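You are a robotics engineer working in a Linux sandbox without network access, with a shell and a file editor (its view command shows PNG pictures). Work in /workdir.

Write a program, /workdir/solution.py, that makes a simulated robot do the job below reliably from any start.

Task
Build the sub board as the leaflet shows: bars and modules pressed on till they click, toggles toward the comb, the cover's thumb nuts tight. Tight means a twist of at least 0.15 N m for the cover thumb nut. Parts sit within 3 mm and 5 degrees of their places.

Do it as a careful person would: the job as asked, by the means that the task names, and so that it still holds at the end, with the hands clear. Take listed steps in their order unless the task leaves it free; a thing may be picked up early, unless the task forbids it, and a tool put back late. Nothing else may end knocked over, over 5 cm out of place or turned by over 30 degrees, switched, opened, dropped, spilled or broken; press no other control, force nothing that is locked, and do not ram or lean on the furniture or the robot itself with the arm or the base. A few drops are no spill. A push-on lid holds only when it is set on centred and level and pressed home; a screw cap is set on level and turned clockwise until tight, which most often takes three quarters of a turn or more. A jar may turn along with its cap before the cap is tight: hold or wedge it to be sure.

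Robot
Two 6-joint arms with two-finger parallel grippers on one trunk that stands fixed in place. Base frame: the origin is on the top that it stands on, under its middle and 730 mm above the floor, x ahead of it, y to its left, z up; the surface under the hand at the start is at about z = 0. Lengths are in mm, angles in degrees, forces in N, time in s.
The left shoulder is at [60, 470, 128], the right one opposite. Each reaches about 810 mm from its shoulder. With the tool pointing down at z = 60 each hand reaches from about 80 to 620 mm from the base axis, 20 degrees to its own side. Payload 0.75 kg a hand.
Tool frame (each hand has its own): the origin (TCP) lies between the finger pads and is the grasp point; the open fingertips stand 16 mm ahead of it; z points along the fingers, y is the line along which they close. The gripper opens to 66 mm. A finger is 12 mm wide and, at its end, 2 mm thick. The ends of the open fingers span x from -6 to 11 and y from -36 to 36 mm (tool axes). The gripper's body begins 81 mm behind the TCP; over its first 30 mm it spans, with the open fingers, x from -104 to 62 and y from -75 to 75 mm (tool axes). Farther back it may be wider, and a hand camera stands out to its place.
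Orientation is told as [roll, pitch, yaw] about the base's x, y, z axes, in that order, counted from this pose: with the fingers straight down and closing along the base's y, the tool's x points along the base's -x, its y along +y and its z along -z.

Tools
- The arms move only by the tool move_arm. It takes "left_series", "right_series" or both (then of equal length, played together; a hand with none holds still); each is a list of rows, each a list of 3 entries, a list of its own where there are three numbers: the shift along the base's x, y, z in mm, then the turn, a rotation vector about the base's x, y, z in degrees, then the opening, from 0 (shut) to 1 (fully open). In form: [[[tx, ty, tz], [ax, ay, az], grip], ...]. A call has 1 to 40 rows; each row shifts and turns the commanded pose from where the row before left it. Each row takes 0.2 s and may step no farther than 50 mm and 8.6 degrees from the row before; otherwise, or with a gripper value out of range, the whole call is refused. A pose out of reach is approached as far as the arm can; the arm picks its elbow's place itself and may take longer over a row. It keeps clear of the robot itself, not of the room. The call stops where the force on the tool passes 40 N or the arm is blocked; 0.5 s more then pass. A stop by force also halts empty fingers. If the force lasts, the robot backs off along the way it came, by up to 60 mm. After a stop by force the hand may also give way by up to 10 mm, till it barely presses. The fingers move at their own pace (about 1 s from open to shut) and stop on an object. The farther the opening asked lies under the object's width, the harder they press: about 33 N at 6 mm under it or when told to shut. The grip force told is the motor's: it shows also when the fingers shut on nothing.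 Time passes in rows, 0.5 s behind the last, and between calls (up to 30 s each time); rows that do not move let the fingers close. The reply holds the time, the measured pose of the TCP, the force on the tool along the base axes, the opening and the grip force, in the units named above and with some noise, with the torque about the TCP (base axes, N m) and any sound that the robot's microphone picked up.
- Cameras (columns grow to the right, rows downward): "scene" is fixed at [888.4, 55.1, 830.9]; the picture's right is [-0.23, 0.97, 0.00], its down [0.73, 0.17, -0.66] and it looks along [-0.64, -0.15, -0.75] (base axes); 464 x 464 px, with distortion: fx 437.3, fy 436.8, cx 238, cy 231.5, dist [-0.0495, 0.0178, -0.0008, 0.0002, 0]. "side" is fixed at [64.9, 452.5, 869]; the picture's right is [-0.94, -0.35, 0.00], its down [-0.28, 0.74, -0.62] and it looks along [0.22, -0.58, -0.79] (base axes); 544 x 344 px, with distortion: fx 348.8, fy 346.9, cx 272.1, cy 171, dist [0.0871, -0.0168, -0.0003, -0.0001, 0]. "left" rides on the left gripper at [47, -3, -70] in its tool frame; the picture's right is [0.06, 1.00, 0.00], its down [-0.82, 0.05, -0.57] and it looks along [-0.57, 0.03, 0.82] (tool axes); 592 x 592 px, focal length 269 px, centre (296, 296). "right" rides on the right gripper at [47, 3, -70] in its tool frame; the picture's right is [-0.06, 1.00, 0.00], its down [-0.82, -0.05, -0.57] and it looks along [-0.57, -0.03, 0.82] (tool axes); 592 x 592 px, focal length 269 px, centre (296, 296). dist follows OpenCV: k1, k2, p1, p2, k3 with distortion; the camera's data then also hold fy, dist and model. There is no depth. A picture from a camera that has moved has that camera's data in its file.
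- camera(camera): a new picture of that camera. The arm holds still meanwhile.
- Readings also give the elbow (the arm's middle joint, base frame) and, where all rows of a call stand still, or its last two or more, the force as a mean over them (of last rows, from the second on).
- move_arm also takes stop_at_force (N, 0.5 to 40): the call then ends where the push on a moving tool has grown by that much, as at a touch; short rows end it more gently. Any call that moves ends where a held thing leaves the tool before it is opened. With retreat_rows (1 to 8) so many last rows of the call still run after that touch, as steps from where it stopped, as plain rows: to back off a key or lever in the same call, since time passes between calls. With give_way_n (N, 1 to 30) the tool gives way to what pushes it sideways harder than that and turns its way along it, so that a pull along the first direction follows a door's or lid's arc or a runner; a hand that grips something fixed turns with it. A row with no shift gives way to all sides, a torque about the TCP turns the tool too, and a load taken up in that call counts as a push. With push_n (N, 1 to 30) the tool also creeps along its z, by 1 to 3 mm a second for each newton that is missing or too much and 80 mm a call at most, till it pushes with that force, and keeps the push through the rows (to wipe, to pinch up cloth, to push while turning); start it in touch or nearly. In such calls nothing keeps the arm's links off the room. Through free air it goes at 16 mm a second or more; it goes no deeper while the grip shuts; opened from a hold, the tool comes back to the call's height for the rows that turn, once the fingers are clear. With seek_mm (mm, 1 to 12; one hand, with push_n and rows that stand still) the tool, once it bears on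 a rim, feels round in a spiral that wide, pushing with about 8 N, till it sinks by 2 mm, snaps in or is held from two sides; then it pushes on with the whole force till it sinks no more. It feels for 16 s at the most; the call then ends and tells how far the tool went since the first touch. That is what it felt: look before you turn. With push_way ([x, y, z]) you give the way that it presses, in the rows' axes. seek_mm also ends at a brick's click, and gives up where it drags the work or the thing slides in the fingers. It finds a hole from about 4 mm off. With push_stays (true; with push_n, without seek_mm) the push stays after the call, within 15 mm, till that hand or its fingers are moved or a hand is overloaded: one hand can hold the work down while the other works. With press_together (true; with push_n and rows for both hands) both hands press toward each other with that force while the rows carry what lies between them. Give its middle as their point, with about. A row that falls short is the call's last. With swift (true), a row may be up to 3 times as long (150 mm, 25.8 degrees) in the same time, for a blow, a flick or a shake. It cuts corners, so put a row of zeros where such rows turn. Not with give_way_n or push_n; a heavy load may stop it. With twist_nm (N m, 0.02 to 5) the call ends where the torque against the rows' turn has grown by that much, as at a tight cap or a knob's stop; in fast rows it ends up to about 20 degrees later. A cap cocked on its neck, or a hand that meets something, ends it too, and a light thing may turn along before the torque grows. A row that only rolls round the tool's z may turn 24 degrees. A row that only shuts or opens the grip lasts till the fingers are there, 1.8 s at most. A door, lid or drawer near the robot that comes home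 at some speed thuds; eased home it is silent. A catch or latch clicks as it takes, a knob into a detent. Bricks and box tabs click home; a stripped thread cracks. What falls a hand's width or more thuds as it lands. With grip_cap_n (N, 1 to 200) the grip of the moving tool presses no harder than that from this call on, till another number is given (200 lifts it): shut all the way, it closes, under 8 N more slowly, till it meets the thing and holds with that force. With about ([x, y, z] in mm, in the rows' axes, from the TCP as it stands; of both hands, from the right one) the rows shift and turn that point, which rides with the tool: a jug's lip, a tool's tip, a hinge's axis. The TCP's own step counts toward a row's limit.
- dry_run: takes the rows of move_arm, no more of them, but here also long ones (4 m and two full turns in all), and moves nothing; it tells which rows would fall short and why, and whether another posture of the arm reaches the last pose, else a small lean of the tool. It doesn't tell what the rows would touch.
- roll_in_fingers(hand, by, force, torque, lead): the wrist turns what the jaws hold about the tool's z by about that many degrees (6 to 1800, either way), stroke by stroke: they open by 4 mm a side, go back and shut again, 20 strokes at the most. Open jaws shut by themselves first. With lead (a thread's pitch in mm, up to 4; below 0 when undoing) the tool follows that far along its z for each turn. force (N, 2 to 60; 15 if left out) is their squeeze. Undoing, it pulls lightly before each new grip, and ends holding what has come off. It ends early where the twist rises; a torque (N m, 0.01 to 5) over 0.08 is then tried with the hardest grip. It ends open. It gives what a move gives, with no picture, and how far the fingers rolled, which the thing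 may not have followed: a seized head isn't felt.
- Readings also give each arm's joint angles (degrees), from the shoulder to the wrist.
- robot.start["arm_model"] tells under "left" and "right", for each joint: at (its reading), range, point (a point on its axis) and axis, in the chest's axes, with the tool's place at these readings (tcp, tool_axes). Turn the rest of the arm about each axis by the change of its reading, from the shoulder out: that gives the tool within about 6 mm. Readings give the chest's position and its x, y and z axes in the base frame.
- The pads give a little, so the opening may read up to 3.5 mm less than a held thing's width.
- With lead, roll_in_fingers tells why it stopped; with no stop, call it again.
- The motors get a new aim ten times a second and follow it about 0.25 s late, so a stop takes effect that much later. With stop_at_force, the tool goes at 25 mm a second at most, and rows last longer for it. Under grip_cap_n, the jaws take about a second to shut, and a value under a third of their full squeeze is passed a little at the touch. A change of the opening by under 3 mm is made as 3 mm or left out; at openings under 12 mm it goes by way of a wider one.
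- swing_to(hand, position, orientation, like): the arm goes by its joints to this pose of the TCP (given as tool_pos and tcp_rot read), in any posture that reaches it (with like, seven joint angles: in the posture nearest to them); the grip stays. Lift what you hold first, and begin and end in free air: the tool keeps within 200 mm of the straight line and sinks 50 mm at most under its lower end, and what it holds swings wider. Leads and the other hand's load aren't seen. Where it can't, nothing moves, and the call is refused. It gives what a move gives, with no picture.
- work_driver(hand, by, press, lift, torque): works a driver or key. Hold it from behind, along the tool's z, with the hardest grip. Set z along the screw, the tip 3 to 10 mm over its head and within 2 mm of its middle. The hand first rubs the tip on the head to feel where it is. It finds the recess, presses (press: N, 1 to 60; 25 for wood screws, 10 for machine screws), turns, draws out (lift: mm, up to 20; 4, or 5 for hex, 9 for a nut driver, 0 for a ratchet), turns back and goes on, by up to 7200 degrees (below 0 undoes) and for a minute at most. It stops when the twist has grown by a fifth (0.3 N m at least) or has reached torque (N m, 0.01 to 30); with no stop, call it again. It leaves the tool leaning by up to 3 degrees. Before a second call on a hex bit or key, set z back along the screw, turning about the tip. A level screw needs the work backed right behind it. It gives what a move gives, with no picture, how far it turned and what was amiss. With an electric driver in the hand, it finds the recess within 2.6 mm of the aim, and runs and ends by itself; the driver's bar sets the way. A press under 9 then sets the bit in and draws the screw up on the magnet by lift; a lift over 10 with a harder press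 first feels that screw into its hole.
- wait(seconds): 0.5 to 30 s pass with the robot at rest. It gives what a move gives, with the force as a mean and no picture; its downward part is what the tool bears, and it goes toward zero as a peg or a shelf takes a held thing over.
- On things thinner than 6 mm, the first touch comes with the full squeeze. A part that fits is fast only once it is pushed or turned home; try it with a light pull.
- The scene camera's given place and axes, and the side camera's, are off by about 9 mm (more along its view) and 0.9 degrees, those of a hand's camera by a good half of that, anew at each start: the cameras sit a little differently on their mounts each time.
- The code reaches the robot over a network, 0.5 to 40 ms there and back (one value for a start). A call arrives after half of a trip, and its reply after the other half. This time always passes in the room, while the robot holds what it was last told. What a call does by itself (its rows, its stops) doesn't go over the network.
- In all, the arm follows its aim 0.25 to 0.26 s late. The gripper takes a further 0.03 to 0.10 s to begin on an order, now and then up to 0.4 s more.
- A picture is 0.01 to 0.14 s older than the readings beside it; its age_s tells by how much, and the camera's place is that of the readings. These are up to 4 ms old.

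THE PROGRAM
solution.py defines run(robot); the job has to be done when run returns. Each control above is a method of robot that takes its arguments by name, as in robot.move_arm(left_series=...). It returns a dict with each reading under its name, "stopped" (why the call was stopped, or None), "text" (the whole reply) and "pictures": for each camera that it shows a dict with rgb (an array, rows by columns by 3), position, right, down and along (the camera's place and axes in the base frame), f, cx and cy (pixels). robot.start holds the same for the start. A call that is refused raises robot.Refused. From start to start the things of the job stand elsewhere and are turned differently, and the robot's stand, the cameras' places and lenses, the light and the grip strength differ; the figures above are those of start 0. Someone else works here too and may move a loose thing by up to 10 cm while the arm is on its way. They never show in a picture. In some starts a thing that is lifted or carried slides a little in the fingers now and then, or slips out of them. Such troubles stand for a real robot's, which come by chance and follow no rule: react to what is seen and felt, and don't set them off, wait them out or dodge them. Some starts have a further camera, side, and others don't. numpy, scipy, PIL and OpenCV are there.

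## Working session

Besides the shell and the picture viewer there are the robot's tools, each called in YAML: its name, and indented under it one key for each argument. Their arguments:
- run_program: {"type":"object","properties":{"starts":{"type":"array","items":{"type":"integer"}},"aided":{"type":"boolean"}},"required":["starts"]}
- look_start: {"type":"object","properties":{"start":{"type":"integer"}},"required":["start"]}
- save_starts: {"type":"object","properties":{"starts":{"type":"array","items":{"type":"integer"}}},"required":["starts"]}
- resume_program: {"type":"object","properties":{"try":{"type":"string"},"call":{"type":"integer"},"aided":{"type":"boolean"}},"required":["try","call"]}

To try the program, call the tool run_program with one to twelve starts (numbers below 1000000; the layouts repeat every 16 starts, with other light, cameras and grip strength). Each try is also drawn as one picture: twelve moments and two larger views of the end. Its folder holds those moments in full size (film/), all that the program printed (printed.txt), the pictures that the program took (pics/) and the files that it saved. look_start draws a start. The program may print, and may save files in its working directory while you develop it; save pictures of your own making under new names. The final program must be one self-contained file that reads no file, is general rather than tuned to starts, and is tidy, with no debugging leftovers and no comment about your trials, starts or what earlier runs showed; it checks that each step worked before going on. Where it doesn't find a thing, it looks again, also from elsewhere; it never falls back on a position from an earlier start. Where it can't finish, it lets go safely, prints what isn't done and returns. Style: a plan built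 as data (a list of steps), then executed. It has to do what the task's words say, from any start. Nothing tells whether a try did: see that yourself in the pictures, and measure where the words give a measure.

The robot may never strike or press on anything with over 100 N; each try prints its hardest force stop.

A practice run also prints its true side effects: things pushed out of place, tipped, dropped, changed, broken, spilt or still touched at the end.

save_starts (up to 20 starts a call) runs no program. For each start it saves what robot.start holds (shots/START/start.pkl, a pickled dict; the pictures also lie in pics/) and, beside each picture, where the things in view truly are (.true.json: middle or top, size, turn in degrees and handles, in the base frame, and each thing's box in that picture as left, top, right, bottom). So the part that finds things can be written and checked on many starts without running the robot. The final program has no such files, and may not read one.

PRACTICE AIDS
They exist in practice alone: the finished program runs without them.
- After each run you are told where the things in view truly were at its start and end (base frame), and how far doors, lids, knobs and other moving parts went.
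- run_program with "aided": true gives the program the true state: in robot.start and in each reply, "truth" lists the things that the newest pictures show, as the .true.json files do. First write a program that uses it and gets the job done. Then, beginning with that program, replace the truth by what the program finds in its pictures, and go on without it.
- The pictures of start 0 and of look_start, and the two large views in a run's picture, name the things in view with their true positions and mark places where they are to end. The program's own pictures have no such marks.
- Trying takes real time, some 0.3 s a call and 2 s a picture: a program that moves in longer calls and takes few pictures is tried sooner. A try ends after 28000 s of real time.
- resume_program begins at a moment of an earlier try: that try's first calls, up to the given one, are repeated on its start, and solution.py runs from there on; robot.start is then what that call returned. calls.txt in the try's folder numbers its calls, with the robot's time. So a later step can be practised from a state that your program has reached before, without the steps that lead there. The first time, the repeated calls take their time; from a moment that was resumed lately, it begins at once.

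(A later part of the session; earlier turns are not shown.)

```bash
cd /workdir; cmp solution.py dev/final_30.py && echo same; ls runs | grep '^030'; ls runs/030_start6006 runs/030_start6006/film; grep -n "^def cover" -A22 solution.py; cat dev/z22.py
```

```text
same
030_start6000
030_start6002
030_start6003
030_start6006
030_start6007
030_start6010
030_start6011
030_start6012
030_start6013
030_start6015
runs/030_start6006:
calls.txt
film
film.png
pics
printed.txt
solution.py

runs/030_start6006/film:
00_0s.png
01_77s.png
02_133s.png
03_189s.png
04_299s.png
05_473s.png
06_729s.png
07_946s.png
08_1171s.png
09_1370s.png
10_1686s.png
11_2021s.png
385:def cover():
386-    top, solids = (39.5, 42.4), []
387-    for side in (1, -1):
388-        solids += [box(outward(0, side, 87, 3), 235, (0, top[1]), 'white'),
389-                   box(180, outward(0, side, 114.5, 3), (0, top[1]), 'white'),
390-                   box(outward(0, side, 23.2, 66.8), 235, top, 'white'),
391-                   box(180, outward(0, side, 91.3, 26.2), top, 'white'),
392-                   box(around(side * 46, 10), 99, (top[1], 54.6), 'steel'),
393-                   rod(side * 66, -side * 100, 6.8, paint(top[1]), 'dark')]
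394-    return Kind(Shape(solids, 4), [(-Z, 0)], [Pinch((x, 0, 49.5), X, 10, 0, True) for x in (-46, 46)], TWO_WAYS)
395-
396-
397-def nut():
398-    solids = [rod(0, 0, 24.9, (4, 16), 'gloss'), rod(0, 0, 15.9, (PAINT, 4), 'gloss'), rod(0, 0, 5.5, paint(0), 'dark')]
399-    pinches = [Pinch((0, 0, 10.5), X, 25, 0, True), Pinch((0, 0, 8.5), X, 25, 0.5)]
400-    rests = [(-Z, 0), (Y, 2), (Z, None), (unit((0, 0.66, -0.75)), None)]
401-    return Kind(Shape(solids, 1.5), rests, pinches, ANY_WAY)
402-
403-
404-class Part(Body):
405-    """A part of the job. frame is None while its place is unknown; seat is the leg that has put it in.
406-
407-    certainty is how much the looks so far speak against its lying the other way up.
import glob,cv2,json,sys,numpy as np
ims=[]
for d in sorted(glob.glob('/workdir/runs/'+sys.argv[1]+'_*')):
    sh={2:-50,10:50,11:50,13:50}.get(int(d.split('start')[1])%16,0); best=None
    for f in sorted(glob.glob(d+'/pics/*t.json')):
        j=json.load(open(f)); j=j.get('camera',j) if isinstance(j.get('camera'),dict) else j
        A=np.array([j['right'],j['down'],j['along']]); c=np.array(j['position'])
        def pr(p):
            l=A@(np.array(p)-c); return np.array([j['cx'],j['cy']])+j['f']*l[:2]/l[2],l[2]
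        (a,da),(b,db)=pr((348,-50+sh,34)),pr((348,-136+sh,34))
        if min(da,db)<60 or max(da,db)>330 or min(*a,*b)<45 or max(*a,*b)>545: continue
        im=cv2.imread(f[:-4]+'png'); hsv=cv2.cvtColor(im,cv2.COLOR_BGR2HSV)
        def cnt(p,lo,hi):
            x,y=p.astype(int); h=hsv[y-40:y+40,x-40:x+40]; return ((h[...,0]>lo)&(h[...,0]<hi)&(h[...,1]>70)&(h[...,2]>40)).sum()
        if cnt(a,45,85)>350 and cnt(b,100,125)>350: best=(f,im,(a+b)/2,da)
    f,im,m,da=best; r=int(115*269/da)
    c=cv2.getRectSubPix(im,(2*r,2*r),tuple(map(float,m))); c=cv2.resize(c,(300,300),interpolation=cv2.INTER_CUBIC)
    cv2.putText(c,d[-4:]+' '+f.split('/')[-1][:3]+'/%d'%(len(glob.glob(d+'/pics/*png'))),(4,16),0,.55,(0,255,255),1); ims.append(c)
while len(ims)%5: ims.append(0*ims[0])
cv2.imwrite('/workdir/v/a.png',np.vstack([np.hstack(ims[i:i+5]) for i in range(0,len(ims),5)]))
```

View /workdir/runs/030_start6006/film.png

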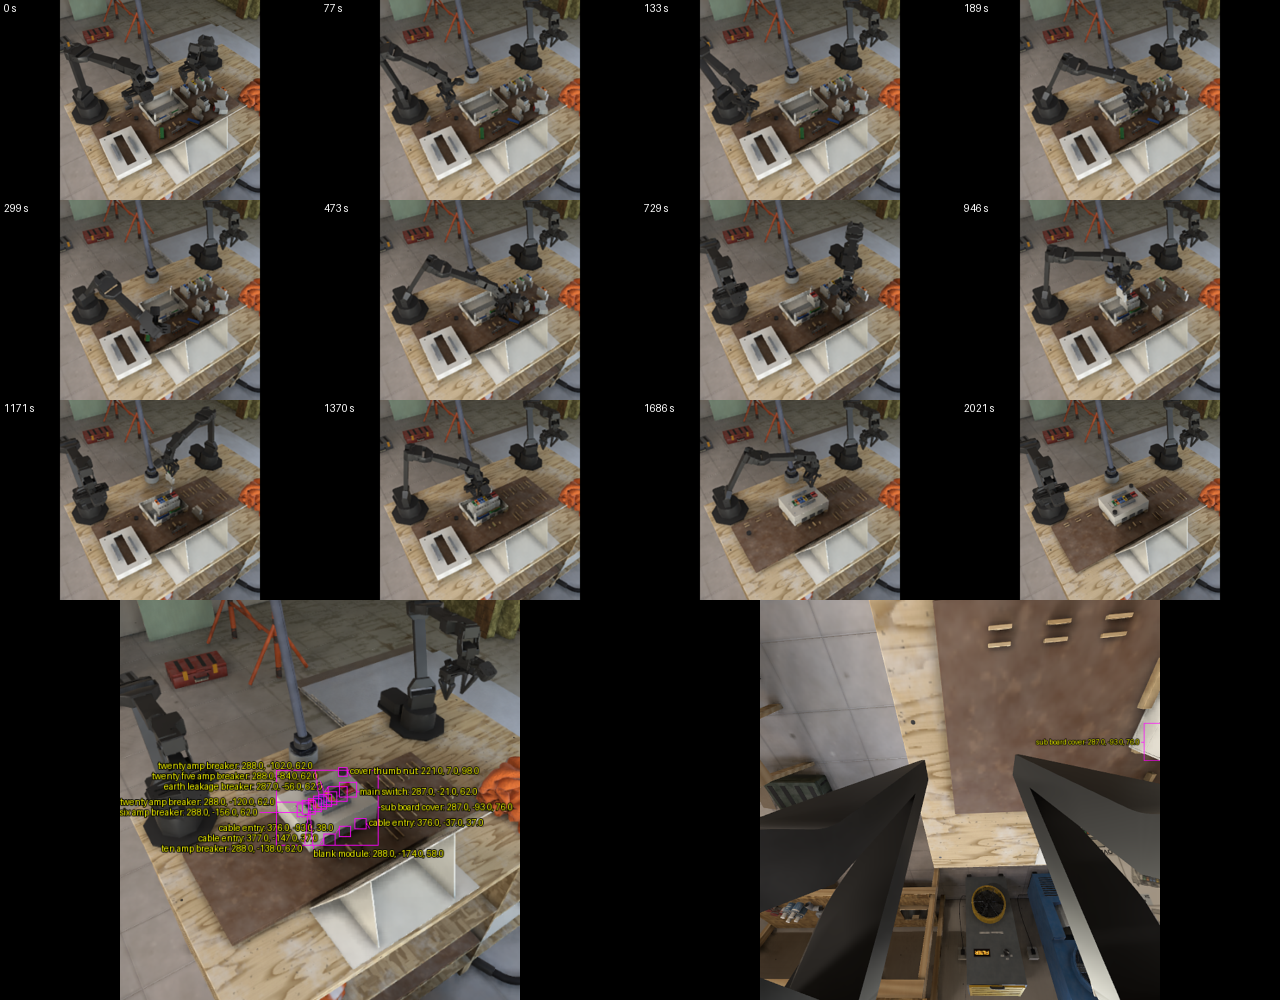

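```bash
cd /workdir; cat dev/z23.py; python3 - <<'E'
import glob,cv2,numpy as np
ims=[]
for d in sorted(glob.glob('/workdir/runs/030_*')):
    f=sorted(glob.glob(d+'/film/11_*'))[0]; im=cv2.imread(f)
    ims.append((d[-4:],im))
print(ims[0][1].shape)
out=[]
for n,im in ims:
    c=cv2.resize(im,(400,400),interpolation=cv2.INTER_AREA); cv2.putText(c,n,(4,18),0,.6,(0,255,255),2); out.append(c)
cv2.imwrite('/workdir/v/end30.png',np.vstack([np.hstack(out[:5]),np.hstack(out[5:])]))
E
python3 dev/z22.py 030 && cp v/a.png v/bars30.png; ls v | head -80
```

```text
import glob,cv2,json,sys,numpy as np
d='/workdir/runs/'+sys.argv[1]; lo,hi=int(sys.argv[2]),int(sys.argv[3]); P=eval(sys.argv[4]); R=float(sys.argv[5]); ims=[]
for f in sorted(glob.glob(d+'/pics/*t.json'),key=lambda f:int(f.split('/')[-1].split('_')[0])):
    n=int(f.split('/')[-1].split('_')[0])
    if not lo<=n<=hi: continue
    j=json.load(open(f)); A=np.array([j['right'],j['down'],j['along']]); l=A@(np.array(P)-np.array(j['position']))
    if l[2]<40: continue
    m=np.array([j['cx'],j['cy']])+j['f']*l[:2]/l[2]
    if m.min()<0 or m.max()>592 or l[2]>400: continue
    im=cv2.imread(f[:-4]+'png'); r=int(R*269/l[2])
    c=cv2.resize(cv2.getRectSubPix(im,(2*r,2*r),tuple(map(float,m))),(300,300),interpolation=cv2.INTER_CUBIC)
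    cv2.putText(c,'%d%s'%(n,f.split('_')[-1][0]),(4,16),0,.55,(0,255,255),1); ims.append(c)
print(len(ims)); ims=ims[:20]
while len(ims)%5: ims.append(0*ims[0])
cv2.imwrite('/workdir/v/a.png',np.vstack([np.hstack(ims[i:i+5]) for i in range(0,len(ims),5)]))
(400, 640, 3)
a.png
b.png
bars30.png
c.png
end30.png
sc0.png
sc1.png
```

```bash
cd /workdir; python3 - <<'E'
import glob,cv2,numpy as np
out=[]
for d in sorted(glob.glob('/workdir/runs/030_*')):
    f=sorted(glob.glob(d+'/film/11_*'))[0]; im=cv2.imread(f)[:,120:520]
    c=cv2.resize(im[90:330,90:330],(384,384),interpolation=cv2.INTER_CUBIC); cv2.putText(c,d[-4:],(4,18),0,.6,(0,255,255),2); out.append(c)
cv2.imwrite('/workdir/v/end30.png',np.vstack([np.hstack(out[:5]),np.hstack(out[5:])]))
E
for r in 6006 6000; do n=$(ls runs/030_start$r/pics/*.png | wc -l); echo $r $n; python3 dev/z23.py 030_start$r $((n-10)) $((n+5)) "(288,-93,90)" 150; cp v/a.png v/cover$r.png; done; python3 -c "
import cv2,numpy as np
a=cv2.imread('/workdir/v/cover6006.png');b=cv2.imread('/workdir/v/cover6000.png');cv2.imwrite('/workdir/v/b.png',np.vstack([a,b]))"
```

```text
6006 228
2
6000 218
2
```

View /workdir/v/end30.png

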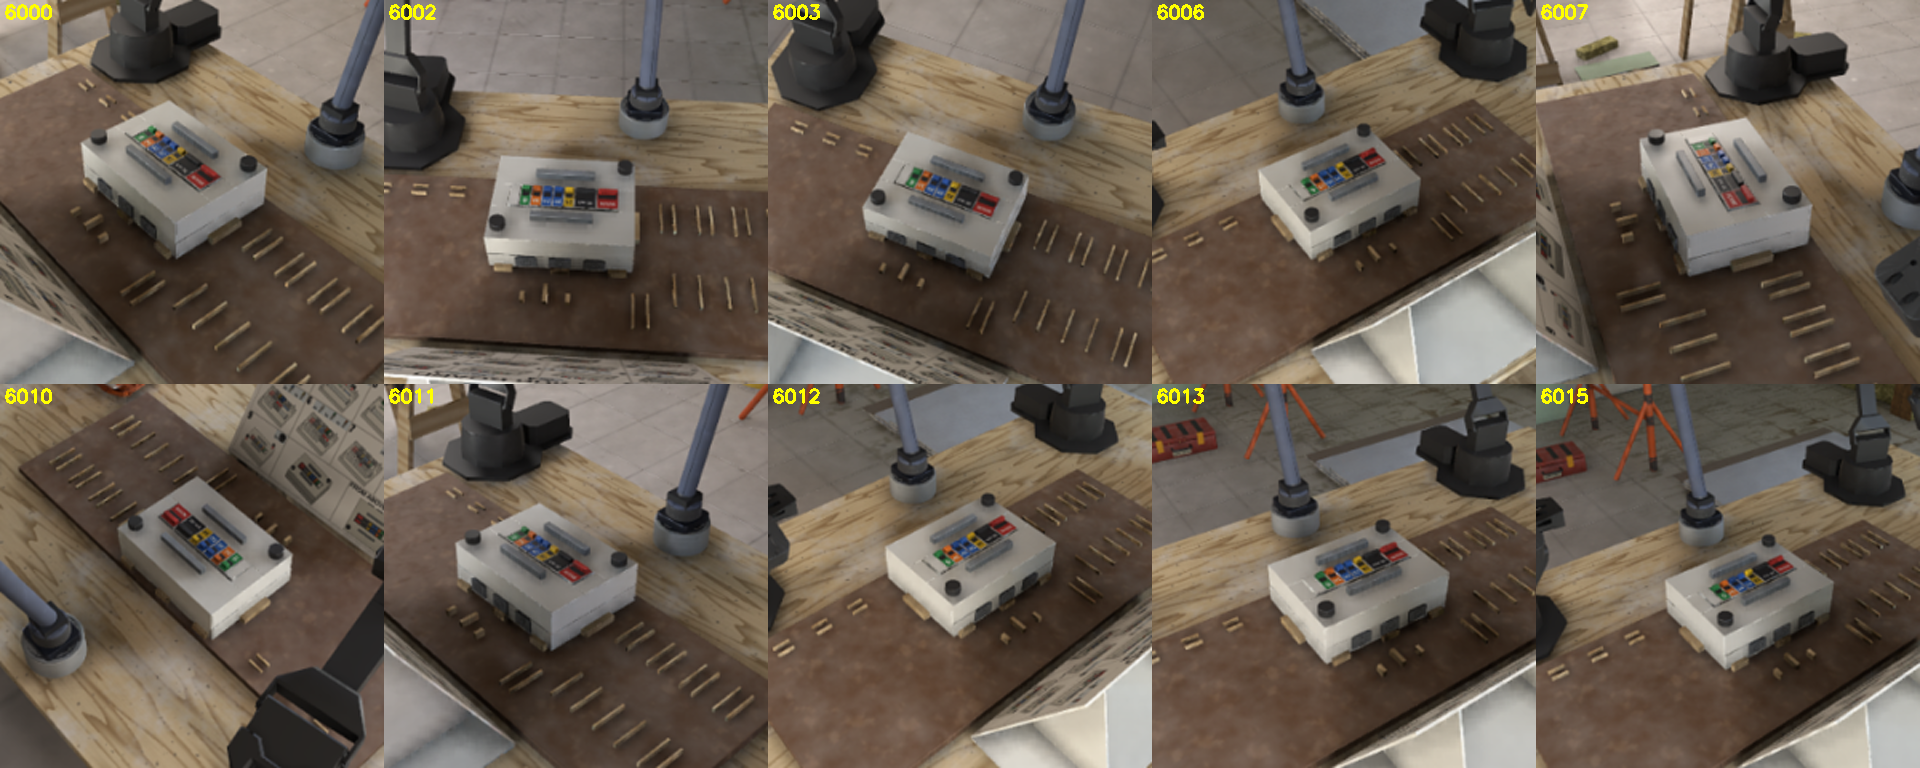

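View /workdir/v/bars30.png

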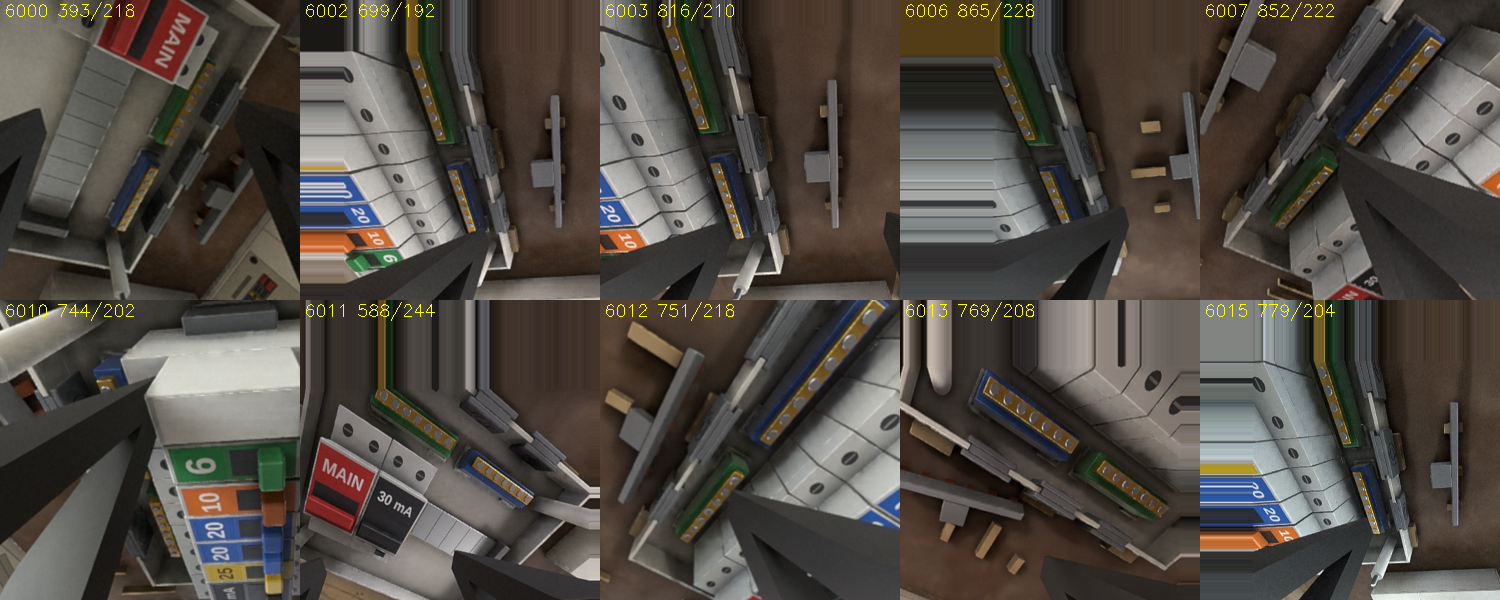

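View /workdir/v/b.png

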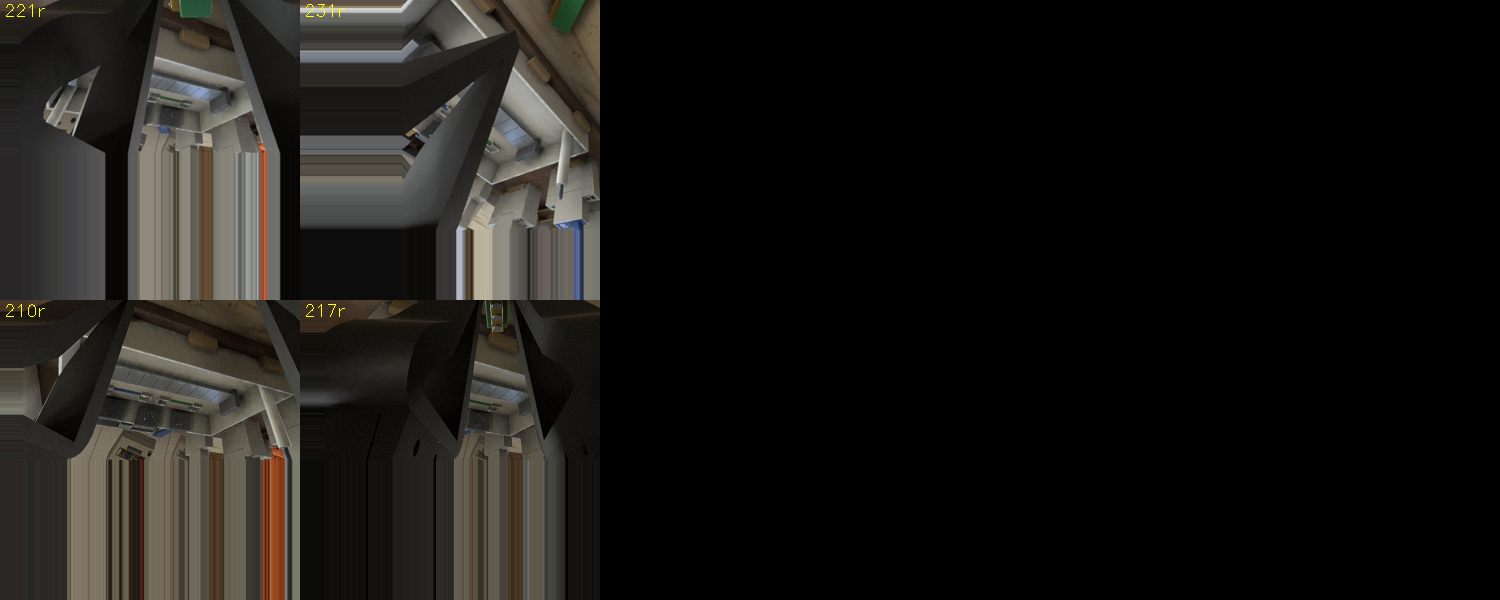

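```bash
cd /workdir; f=runs/030_start6007/calls.txt; head -3 $f | cut -c1-250; grep -n -i "stop" $f | grep -v "stop_at_force" | cut -c1-260 | head -20; cat runs/030_start6007/printed.txt
```

```text
1 6.8 s move_arm
2 7.6 s swing_to
3 9.3 s move_arm
Another try for the cable entry: there is no way to take hold of it.
```

run_program:
  starts: [6001,6004,6005,6008,6009,6014]

```text
start 6001: the program ran to its end; ended at 1758 s after 1149 calls; force stops 0; side effects: none; picture: runs/031_start6001/film.png
truly, at the start (base frame, mm): comb busbar middle [435.0, -159.0, 29.0], turned -96.0 degrees; cable entry middle [132.0, -197.0, 12.0], turned -89.0 degrees; cable entry middle [163.0, -330.0, 12.0], turned 158.0 degrees; cable entry middle [237.0, -509.0, 27.0], turned 80.0 degrees; sub board cover middle [408.0, -373.0, 43.0], turned -90.0 degrees; main switch middle [496.0, 194.0, 33.0], turned 1.0 degrees; earth leakage breaker middle [408.0, 112.0, 55.0], turned -90.0 degrees; twenty five amp breaker middle [263.0, 152.0, 55.0], turned -90.0 degrees; twenty amp breaker middle [263.0, 277.0, 55.0], turned -90.0 degrees; twenty amp breaker middle [263.0, 87.0, 55.0], turned -90.0 degrees; ten amp breaker middle [408.0, 272.0, 55.0], turned -90.0 degrees; six amp breaker middle [263.0, 215.0, 55.0], turned -90.0 degrees; blank module middle [448.0, 37.0, 51.0], turned -90.0 degrees; earth bar middle [483.0, -156.0, 28.0], turned -90.0 degrees; neutral bar middle [437.0, -21.0, 22.0], turned 106.0 degrees; cover thumb nut middle [221.0, -257.0, 24.0], turned 48.0 degrees
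truly, at the end (base frame, mm): comb busbar middle [243.0, -110.0, 74.0], turned -89.0 degrees; cable entry middle [377.0, -38.0, 37.0], turned -90.0 degrees; cable entry middle [376.0, -147.0, 37.0], turned -90.0 degrees; cable entry middle [376.0, -93.0, 38.0], turned -90.0 degrees; sub board cover middle [287.0, -93.0, 76.0], turned -90.0 degrees; main switch middle [287.0, -21.0, 62.0], turned -90.0 degrees; earth leakage breaker middle [287.0, -57.0, 62.0], turned -90.0 degrees; twenty five amp breaker middle [288.0, -84.0, 62.0], turned -90.0 degrees; twenty amp breaker middle [287.0, -102.0, 62.0], turned -90.0 degrees; twenty amp breaker middle [288.0, -120.0, 62.0], turned -90.0 degrees; ten amp breaker middle [288.0, -138.0, 62.0], turned -90.0 degrees; six amp breaker middle [288.0, -156.0, 62.0], turned -90.0 degrees; blank module middle [288.0, -174.0, 58.0], turned -90.0 degrees; earth bar middle [348.0, -49.0, 34.0], turned -90.0 degrees; neutral bar middle [348.0, -135.0, 34.0], turned 90.0 degrees; cover thumb nut middle [353.0, -192.0, 100.0], turned -40.0 degrees

start 6004: the program ran to its end; ended at 1922 s after 1258 calls; force stops 0; side effects: none; picture: runs/031_start6004/film.png
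truly, at the start (base frame, mm): comb busbar middle [426.0, -113.0, 30.0], turned -90.0 degrees; cable entry middle [126.0, -358.0, 12.0], turned 158.0 degrees; cable entry middle [234.0, -241.0, 27.0], turned 175.0 degrees; cable entry middle [226.0, -498.0, 27.0], turned -48.0 degrees; sub board cover middle [408.0, -373.0, 43.0], turned -90.0 degrees; main switch middle [526.0, 196.0, 28.0], turned 0.0 degrees; earth leakage breaker middle [408.0, 112.0, 55.0], turned -90.0 degrees; twenty five amp breaker middle [263.0, 152.0, 55.0], turned -90.0 degrees; twenty amp breaker middle [263.0, 277.0, 55.0], turned -90.0 degrees; twenty amp breaker middle [263.0, 87.0, 55.0], turned -90.0 degrees; ten amp breaker middle [408.0, 272.0, 55.0], turned -90.0 degrees; six amp breaker middle [263.0, 215.0, 55.0], turned -90.0 degrees; blank module middle [448.0, 37.0, 51.0], turned -90.0 degrees; earth bar middle [471.0, -197.0, 22.0], turned 171.0 degrees; neutral bar middle [473.0, -114.0, 22.0], turned -94.0 degrees; cover thumb nut middle [136.0, -309.0, 9.0], turned 89.0 degrees
truly, at the end (base frame, mm): comb busbar middle [243.0, -110.0, 74.0], turned -90.0 degrees; cable entry middle [376.0, -147.0, 37.0], turned -90.0 degrees; cable entry middle [376.0, -38.0, 37.0], turned -90.0 degrees; cable entry middle [376.0, -93.0, 38.0], turned 90.0 degrees; sub board cover middle [287.0, -93.0, 76.0], turned -90.0 degrees; main switch middle [287.0, -20.0, 62.0], turned -90.0 degrees; earth leakage breaker middle [287.0, -57.0, 62.0], turned -90.0 degrees; twenty five amp breaker middle [288.0, -83.0, 62.0], turned -90.0 degrees; twenty amp breaker middle [288.0, -101.0, 62.0], turned -90.0 degrees; twenty amp breaker middle [287.0, -119.0, 62.0], turned -90.0 degrees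; ten amp breaker middle [287.0, -137.0, 62.0], turned -90.0 degrees; six amp breaker middle [287.0, -155.0, 62.0], turned -90.0 degrees; blank module middle [288.0, -173.0, 58.0], turned -90.0 degrees; earth bar middle [348.0, -49.0, 34.0], turned 90.0 degrees; neutral bar middle [348.0, -135.0, 34.0], turned -90.0 degrees; cover thumb nut middle [353.0, -192.0, 100.0], turned -3.0 degrees

start 6005: the program ran to its end; ended at 1852 s after 1214 calls; force stops 0; side effects: none; picture: runs/031_start6005/film.png
truly, at the start (base frame, mm): comb busbar middle [427.0, -113.0, 30.0], turned -90.0 degrees; cable entry middle [269.0, -310.0, 27.0], turned -157.0 degrees; cable entry middle [148.0, -289.0, 12.0], turned -178.0 degrees; cable entry middle [165.0, -386.0, 12.0], turned 105.0 degrees; sub board cover middle [433.0, -410.0, 43.0], turned 179.0 degrees; main switch middle [487.0, 202.0, 33.0], turned -1.0 degrees; earth leakage breaker middle [408.0, 112.0, 55.0], turned -90.0 degrees; twenty five amp breaker middle [263.0, 152.0, 55.0], turned -90.0 degrees; twenty amp breaker middle [263.0, 277.0, 55.0], turned -90.0 degrees; twenty amp breaker middle [263.0, 87.0, 55.0], turned -90.0 degrees; ten amp breaker middle [408.0, 272.0, 55.0], turned -90.0 degrees; six amp breaker middle [263.0, 215.0, 55.0], turned -90.0 degrees; blank module middle [448.0, 37.0, 51.0], turned -90.0 degrees; earth bar middle [351.0, -286.0, 22.0], turned -16.0 degrees; neutral bar middle [442.0, -280.0, 22.0], turned -2.0 degrees; cover thumb nut middle [220.0, -247.0, 24.0], turned 176.0 degrees
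truly, at the end (base frame, mm): comb busbar middle [243.0, -110.0, 74.0], turned -90.0 degrees; cable entry middle [377.0, -37.0, 37.0], turned -90.0 degrees; cable entry middle [376.0, -93.0, 38.0], turned -90.0 degrees; cable entry middle [376.0, -147.0, 37.0], turned -90.0 degrees; sub board cover middle [287.0, -92.0, 76.0], turned -91.0 degrees; main switch middle [288.0, -20.0, 62.0], turned -90.0 degrees; earth leakage breaker middle [288.0, -57.0, 62.0], turned -90.0 degrees; twenty five amp breaker middle [287.0, -84.0, 62.0], turned -90.0 degrees; twenty amp breaker middle [288.0, -102.0, 62.0], turned -90.0 degrees; twenty amp breaker middle [288.0, -120.0, 62.0], turned -90.0 degrees; ten amp breaker middle [288.0, -138.0, 62.0], turned -90.0 degrees; six amp breaker middle [287.0, -156.0, 62.0], turned -90.0 degrees; blank module middle [288.0, -174.0, 58.0], turned -90.0 degrees; earth bar middle [348.0, -50.0, 34.0], turned 90.0 degrees; neutral bar middle [348.0, -136.0, 34.0], turned 90.0 degrees; cover thumb nut middle [221.0, 7.0, 98.0], turned 143.0 degrees

start 6008: the program ran to its end; ended at 1824 s after 1214 calls; force stops 0; side effects: none; picture: runs/031_start6008/film.png
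truly, at the start (base frame, mm): comb busbar middle [426.0, -113.0, 30.0], turned -90.0 degrees; cable entry middle [151.0, -260.0, 12.0], turned -13.0 degrees; cable entry middle [199.0, -272.0, 27.0], turned -65.0 degrees; cable entry middle [196.0, -493.0, 27.0], turned 1.0 degrees; sub board cover middle [394.0, -363.0, 43.0], turned 89.0 degrees; main switch middle [408.0, 197.0, 55.0], turned -90.0 degrees; earth leakage breaker middle [408.0, 112.0, 55.0], turned -90.0 degrees; twenty five amp breaker middle [263.0, 152.0, 55.0], turned -90.0 degrees; twenty amp breaker middle [263.0, 277.0, 55.0], turned -90.0 degrees; twenty amp breaker middle [263.0, 87.0, 55.0], turned -90.0 degrees; ten amp breaker middle [408.0, 272.0, 55.0], turned -90.0 degrees; six amp breaker middle [263.0, 215.0, 55.0], turned -90.0 degrees; blank module middle [448.0, 37.0, 51.0], turned -90.0 degrees; earth bar middle [483.0, -156.0, 28.0], turned -90.0 degrees; neutral bar middle [483.0, -70.0, 28.0], turned -90.0 degrees; cover thumb nut middle [155.0, -150.0, 9.0], turned -148.0 degrees
truly, at the end (base frame, mm): comb busbar middle [242.0, -113.0, 74.0], turned -90.0 degrees; cable entry middle [376.0, -93.0, 38.0], turned 90.0 degrees; cable entry middle [376.0, -39.0, 37.0], turned -89.0 degrees; cable entry middle [375.0, -149.0, 37.0], turned 90.0 degrees; sub board cover middle [286.0, -93.0, 76.0], turned 90.0 degrees; main switch middle [287.0, -22.0, 62.0], turned -90.0 degrees; earth leakage breaker middle [287.0, -58.0, 62.0], turned -90.0 degrees; twenty five amp breaker middle [287.0, -85.0, 62.0], turned -90.0 degrees; twenty amp breaker middle [287.0, -121.0, 62.0], turned -90.0 degrees; twenty amp breaker middle [287.0, -103.0, 62.0], turned -90.0 degrees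; ten amp breaker middle [287.0, -139.0, 62.0], turned -90.0 degrees; six amp breaker middle [287.0, -157.0, 62.0], turned -90.0 degrees; blank module middle [287.0, -175.0, 58.0], turned -90.0 degrees; earth bar middle [347.0, -51.0, 34.0], turned -90.0 degrees; neutral bar middle [347.0, -137.0, 34.0], turned -90.0 degrees; cover thumb nut middle [352.0, -194.0, 100.0], turned 40.0 degrees

start 6009: the program ran to its end; ended at 2031 s after 1269 calls; force stops 0; side effects: none; picture: runs/031_start6009/film.png
truly, at the start (base frame, mm): comb busbar middle [427.0, -113.0, 30.0], turned -90.0 degrees; cable entry middle [158.0, -272.0, 12.0], turned 57.0 degrees; cable entry middle [165.0, -361.0, 6.0], turned 115.0 degrees; cable entry middle [264.0, -449.0, 27.0], turned -34.0 degrees; sub board cover middle [441.0, -431.0, 41.0], turned 179.0 degrees; main switch middle [492.0, 185.0, 33.0], turned -11.0 degrees; earth leakage breaker middle [408.0, 112.0, 55.0], turned -90.0 degrees; twenty five amp breaker middle [263.0, 152.0, 55.0], turned -90.0 degrees; twenty amp breaker middle [263.0, 277.0, 55.0], turned -90.0 degrees; twenty amp breaker middle [263.0, 87.0, 55.0], turned -90.0 degrees; ten amp breaker middle [408.0, 272.0, 55.0], turned -90.0 degrees; six amp breaker middle [263.0, 215.0, 55.0], turned -90.0 degrees; blank module middle [448.0, 37.0, 51.0], turned -90.0 degrees; earth bar middle [442.0, -287.0, 22.0], turned -35.0 degrees; neutral bar middle [449.0, -20.0, 22.0], turned 148.0 degrees; cover thumb nut middle [221.0, -271.0, 24.0], turned 127.0 degrees
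truly, at the end (base frame, mm): comb busbar middle [243.0, -112.0, 74.0], turned -90.0 degrees; cable entry middle [377.0, -38.0, 37.0], turned 90.0 degrees; cable entry middle [376.0, -93.0, 38.0], turned -90.0 degrees; cable entry middle [376.0, -148.0, 37.0], turned 90.0 degrees; sub board cover middle [287.0, -93.0, 76.0], turned -91.0 degrees; main switch middle [287.0, -21.0, 62.0], turned -90.0 degrees; earth leakage breaker middle [287.0, -57.0, 62.0], turned -90.0 degrees; twenty five amp breaker middle [287.0, -84.0, 62.0], turned -90.0 degrees; twenty amp breaker middle [287.0, -102.0, 62.0], turned -90.0 degrees; twenty amp breaker middle [287.0, -120.0, 62.0], turned -90.0 degrees; ten amp breaker middle [287.0, -138.0, 62.0], turned -90.0 degrees; six amp breaker middle [287.0, -156.0, 62.0], turned -90.0 degrees; blank module middle [287.0, -174.0, 58.0], turned -90.0 degrees; earth bar middle [348.0, -50.0, 34.0], turned 90.0 degrees; neutral bar middle [348.0, -136.0, 34.0], turned -90.0 degrees; cover thumb nut middle [221.0, 7.0, 98.0], turned 64.0 degrees

start 6014: the program ran to its end; ended at 1902 s after 1213 calls; force stops 0; side effects: none; picture: runs/031_start6014/film.png
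truly, at the start (base frame, mm): comb busbar middle [426.0, -113.0, 30.0], turned -90.0 degrees; cable entry middle [141.0, -162.0, 12.0], turned -82.0 degrees; cable entry middle [245.0, -344.0, 27.0], turned -49.0 degrees; cable entry middle [192.0, -485.0, 27.0], turned 67.0 degrees; sub board cover middle [460.0, -424.0, 43.0], turned 175.0 degrees; main switch middle [408.0, 197.0, 55.0], turned -90.0 degrees; earth leakage breaker middle [408.0, 112.0, 55.0], turned -90.0 degrees; twenty five amp breaker middle [263.0, 152.0, 55.0], turned -90.0 degrees; twenty amp breaker middle [263.0, 277.0, 55.0], turned -90.0 degrees; twenty amp breaker middle [263.0, 87.0, 55.0], turned -90.0 degrees; ten amp breaker middle [408.0, 272.0, 55.0], turned -90.0 degrees; six amp breaker middle [263.0, 215.0, 55.0], turned -90.0 degrees; blank module middle [448.0, 37.0, 51.0], turned -90.0 degrees; earth bar middle [483.0, -156.0, 28.0], turned -90.0 degrees; neutral bar middle [452.0, -33.0, 22.0], turned 11.0 degrees; cover thumb nut middle [153.0, -375.0, 9.0], turned 12.0 degrees
truly, at the end (base frame, mm): comb busbar middle [242.0, -111.0, 74.0], turned -90.0 degrees; cable entry middle [377.0, -148.0, 37.0], turned -90.0 degrees; cable entry middle [376.0, -38.0, 37.0], turned 90.0 degrees; cable entry middle [376.0, -93.0, 38.0], turned 90.0 degrees; sub board cover middle [287.0, -93.0, 76.0], turned -91.0 degrees; main switch middle [287.0, -21.0, 62.0], turned -90.0 degrees; earth leakage breaker middle [287.0, -57.0, 62.0], turned -90.0 degrees; twenty five amp breaker middle [287.0, -84.0, 62.0], turned -90.0 degrees; twenty amp breaker middle [287.0, -102.0, 62.0], turned -90.0 degrees; twenty amp breaker middle [287.0, -120.0, 62.0], turned -90.0 degrees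; ten amp breaker middle [287.0, -138.0, 62.0], turned -90.0 degrees; six amp breaker middle [287.0, -156.0, 62.0], turned -90.0 degrees; blank module middle [287.0, -174.0, 58.0], turned -90.0 degrees; earth bar middle [348.0, -50.0, 34.0], turned -90.0 degrees; neutral bar middle [348.0, -136.0, 34.0], turned -90.0 degrees; cover thumb nut middle [221.0, 7.0, 98.0], turned 23.0 degrees
```

```bash
cd /workdir
cmp solution.py dev/final_30.py && cmp solution.py runs/031_start6014/solution.py && cmp solution.py runs/030_start6006/solution.py && echo "solution.py is the tested file"
cat runs/03[01]_*/printed.txt | sort | uniq -c
python3 - <<'E'
import glob,cv2,numpy as np
out=[]
for d in sorted(glob.glob('/workdir/runs/031_*')):
    f=sorted(glob.glob(d+'/film/11_*'))[0]; im=cv2.imread(f)[:,120:520]
    c=cv2.resize(im,(560,560),interpolation=cv2.INTER_CUBIC); cv2.putText(c,d[-4:],(4,18),0,.6,(0,255,255),2); out.append(c)
cv2.imwrite('/workdir/v/end31.png',np.vstack([np.hstack(out[:3]),np.hstack(out[3:])]))
E
echo ---; grep -n "^import\|^from" solution.py; echo ---; grep -n -i "open(\|pickle\|imread\|imwrite\|np\.load\|np\.save\|truth\|dbg\|debug\|trial\|layout\|earlier run\|todo" solution.py; echo ---; grep -n "print(" solution.py; echo ---; sed -n 1,30p solution.py; echo ---; grep -n "#" solution.py | grep -v -- "-----" | cut -c1-170
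```

```text
solution.py is the tested file
      1 Another try for the cable entry: the fingers did not get hold of it.
      2 Another try for the cable entry: there is no way to take hold of it.
      2 Another try for the comb busbar: the fingers did not get hold of it.
      2 Another try for the cover thumb nut: the fingers did not get hold of it.
      2 Another try for the cover thumb nut: the way is blocked.
      2 Another try for the cover thumb nut: there is no way to take hold of it.
      1 Another try for the ten amp breaker: it slipped from the fingers.
---
1:import contextlib
2:import functools
3:import itertools
4:from collections import namedtuple
6:import cv2
7:import numpy as np
8:from scipy.spatial import ConvexHull
9:from scipy.spatial.transform import Rotation
---
627:        trials = mean + rng.normal(size=(search, 6)) @ np.linalg.cholesky(spread).T
629:            moves = trials @ rates[some].T
632:            worth *= 1 - 0.004 * (((trials - mean) @ stiffness) * (trials - mean)).sum(1)
637:            trials = trials[leaders]
639:                jitter = rng.normal(size=(len(trials), search // 40, 6)) @ np.linalg.cholesky(spread).T
641:                trials = (trials[:, None] + narrow * jitter).reshape(-1, 6)
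642:        starts += list(trials)
719:        trial = body.moved(frame @ inverse(centre))
720:        groups = [edge_group(view, trial, scene, frame[:3, 3], 400) for view in views]
---
2275:        print(f'The {part.name} is fast, but seems to sit {distance:.0f} mm and {tilt:.0f} degrees off its place.')
2306:            print(f'Another try for the {step.name}: {mishap}.')
2368:        print(f'Not done: {", ".join(step.name for step in plan)}. Stopped at the first of them: {trouble}.')
---
import contextlib
import functools
import itertools
from collections import namedtuple

import cv2
import numpy as np
from scipy.spatial import ConvexHull
from scipy.spatial.transform import Rotation

# ----------------------------------------------------------------------------------------------
# Poses: 4 x 4 matrices, in mm and degrees
# ----------------------------------------------------------------------------------------------
X, Y, Z = np.eye(3)
RAD = np.pi / 180


def unit(v):
    v = np.asarray(v, float)
    return v / np.maximum(np.linalg.norm(v, axis=-1, keepdims=True), 1e-12)


def turn(rotvec):
    return Rotation.from_rotvec(np.asarray(rotvec, float), degrees=True).as_matrix()


def rotvec(matrix):
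    return Rotation.from_matrix(matrix).as_rotvec(degrees=True)


---
12:# Poses: 4 x 4 matrices, in mm and degrees
88:# Shapes made of boxes and upright rods
263:# The kit. Its frame has the table at z = 0, x away from the robot and y to the left.
327:# The parts. Each has its origin under its middle and stands as it does in the finished board.
328:# rests: which of its directions may point down, and the cost of setting it down so (None: never).
329:# pinches: where and along what the fingers may close on it, and whether it can be seated so.
330:# twins: the turns that leave it alike. doubles: the moves after which its edges look much the same.
331:# slumps: the moves by which it may tip over in its seat.
420:# The gripper, in its tool frame. A finger's y counts from its inner face.
454:# Pictures, and fitting shapes to their edges
736:# Searching pictures for a part: by its colours first, then by its edges
1043:# An arm: its kinematics, what its camera has taught about them, and its moves
1409:# Room to move: a map of heights, ways through the air, and routes of grasps
1693:# The bench: both arms, and what is known of the things between them
1918:# Taking a part up and setting it down
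2056:# Seating a part. Heights are in mm over its seat.
2057:# clear: it may travel at this height. rim: it may first meet something. inside: it is past every rim.
2058:# force: the most to press with. clicks: whether it clicks home. twist: the degrees of a wiggle.
2059:# aside: it comes down this far from its neighbour. snug: it is pressed this far along x.
2138:# Running a thumb nut down its stud
2193:# The job, as the leaflet shows it
```

View /workdir/v/end31.png

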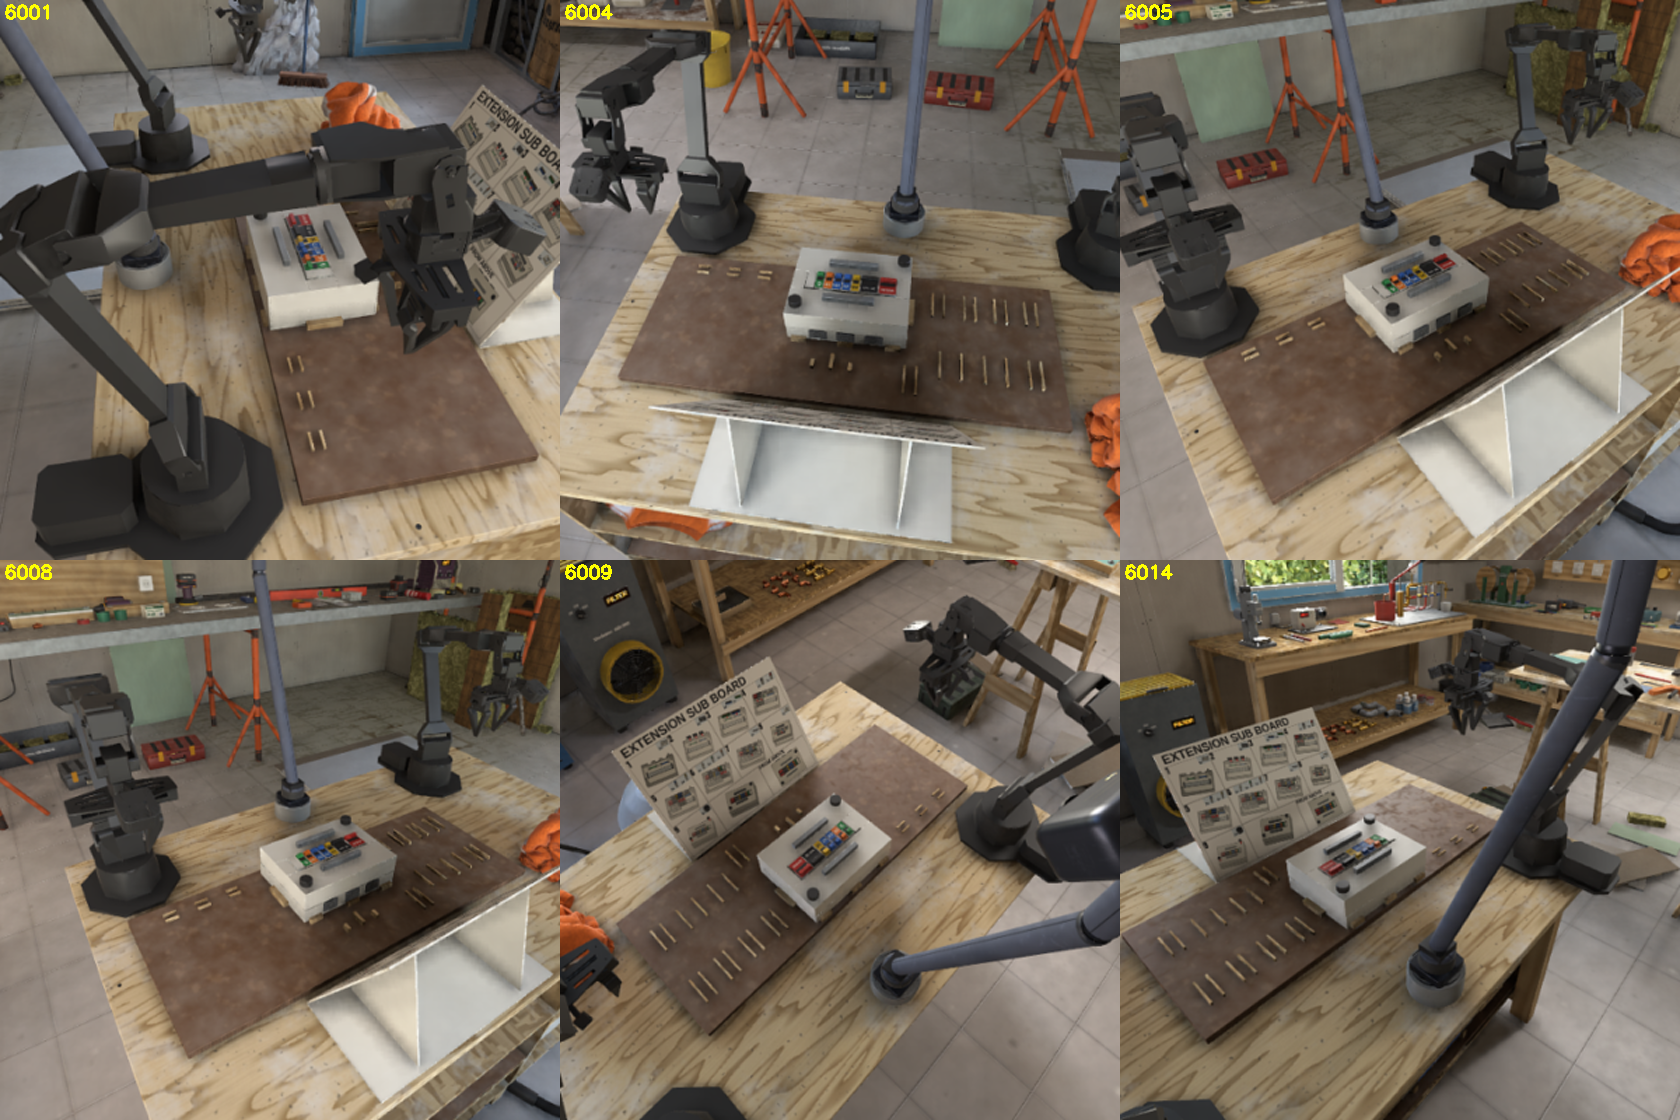

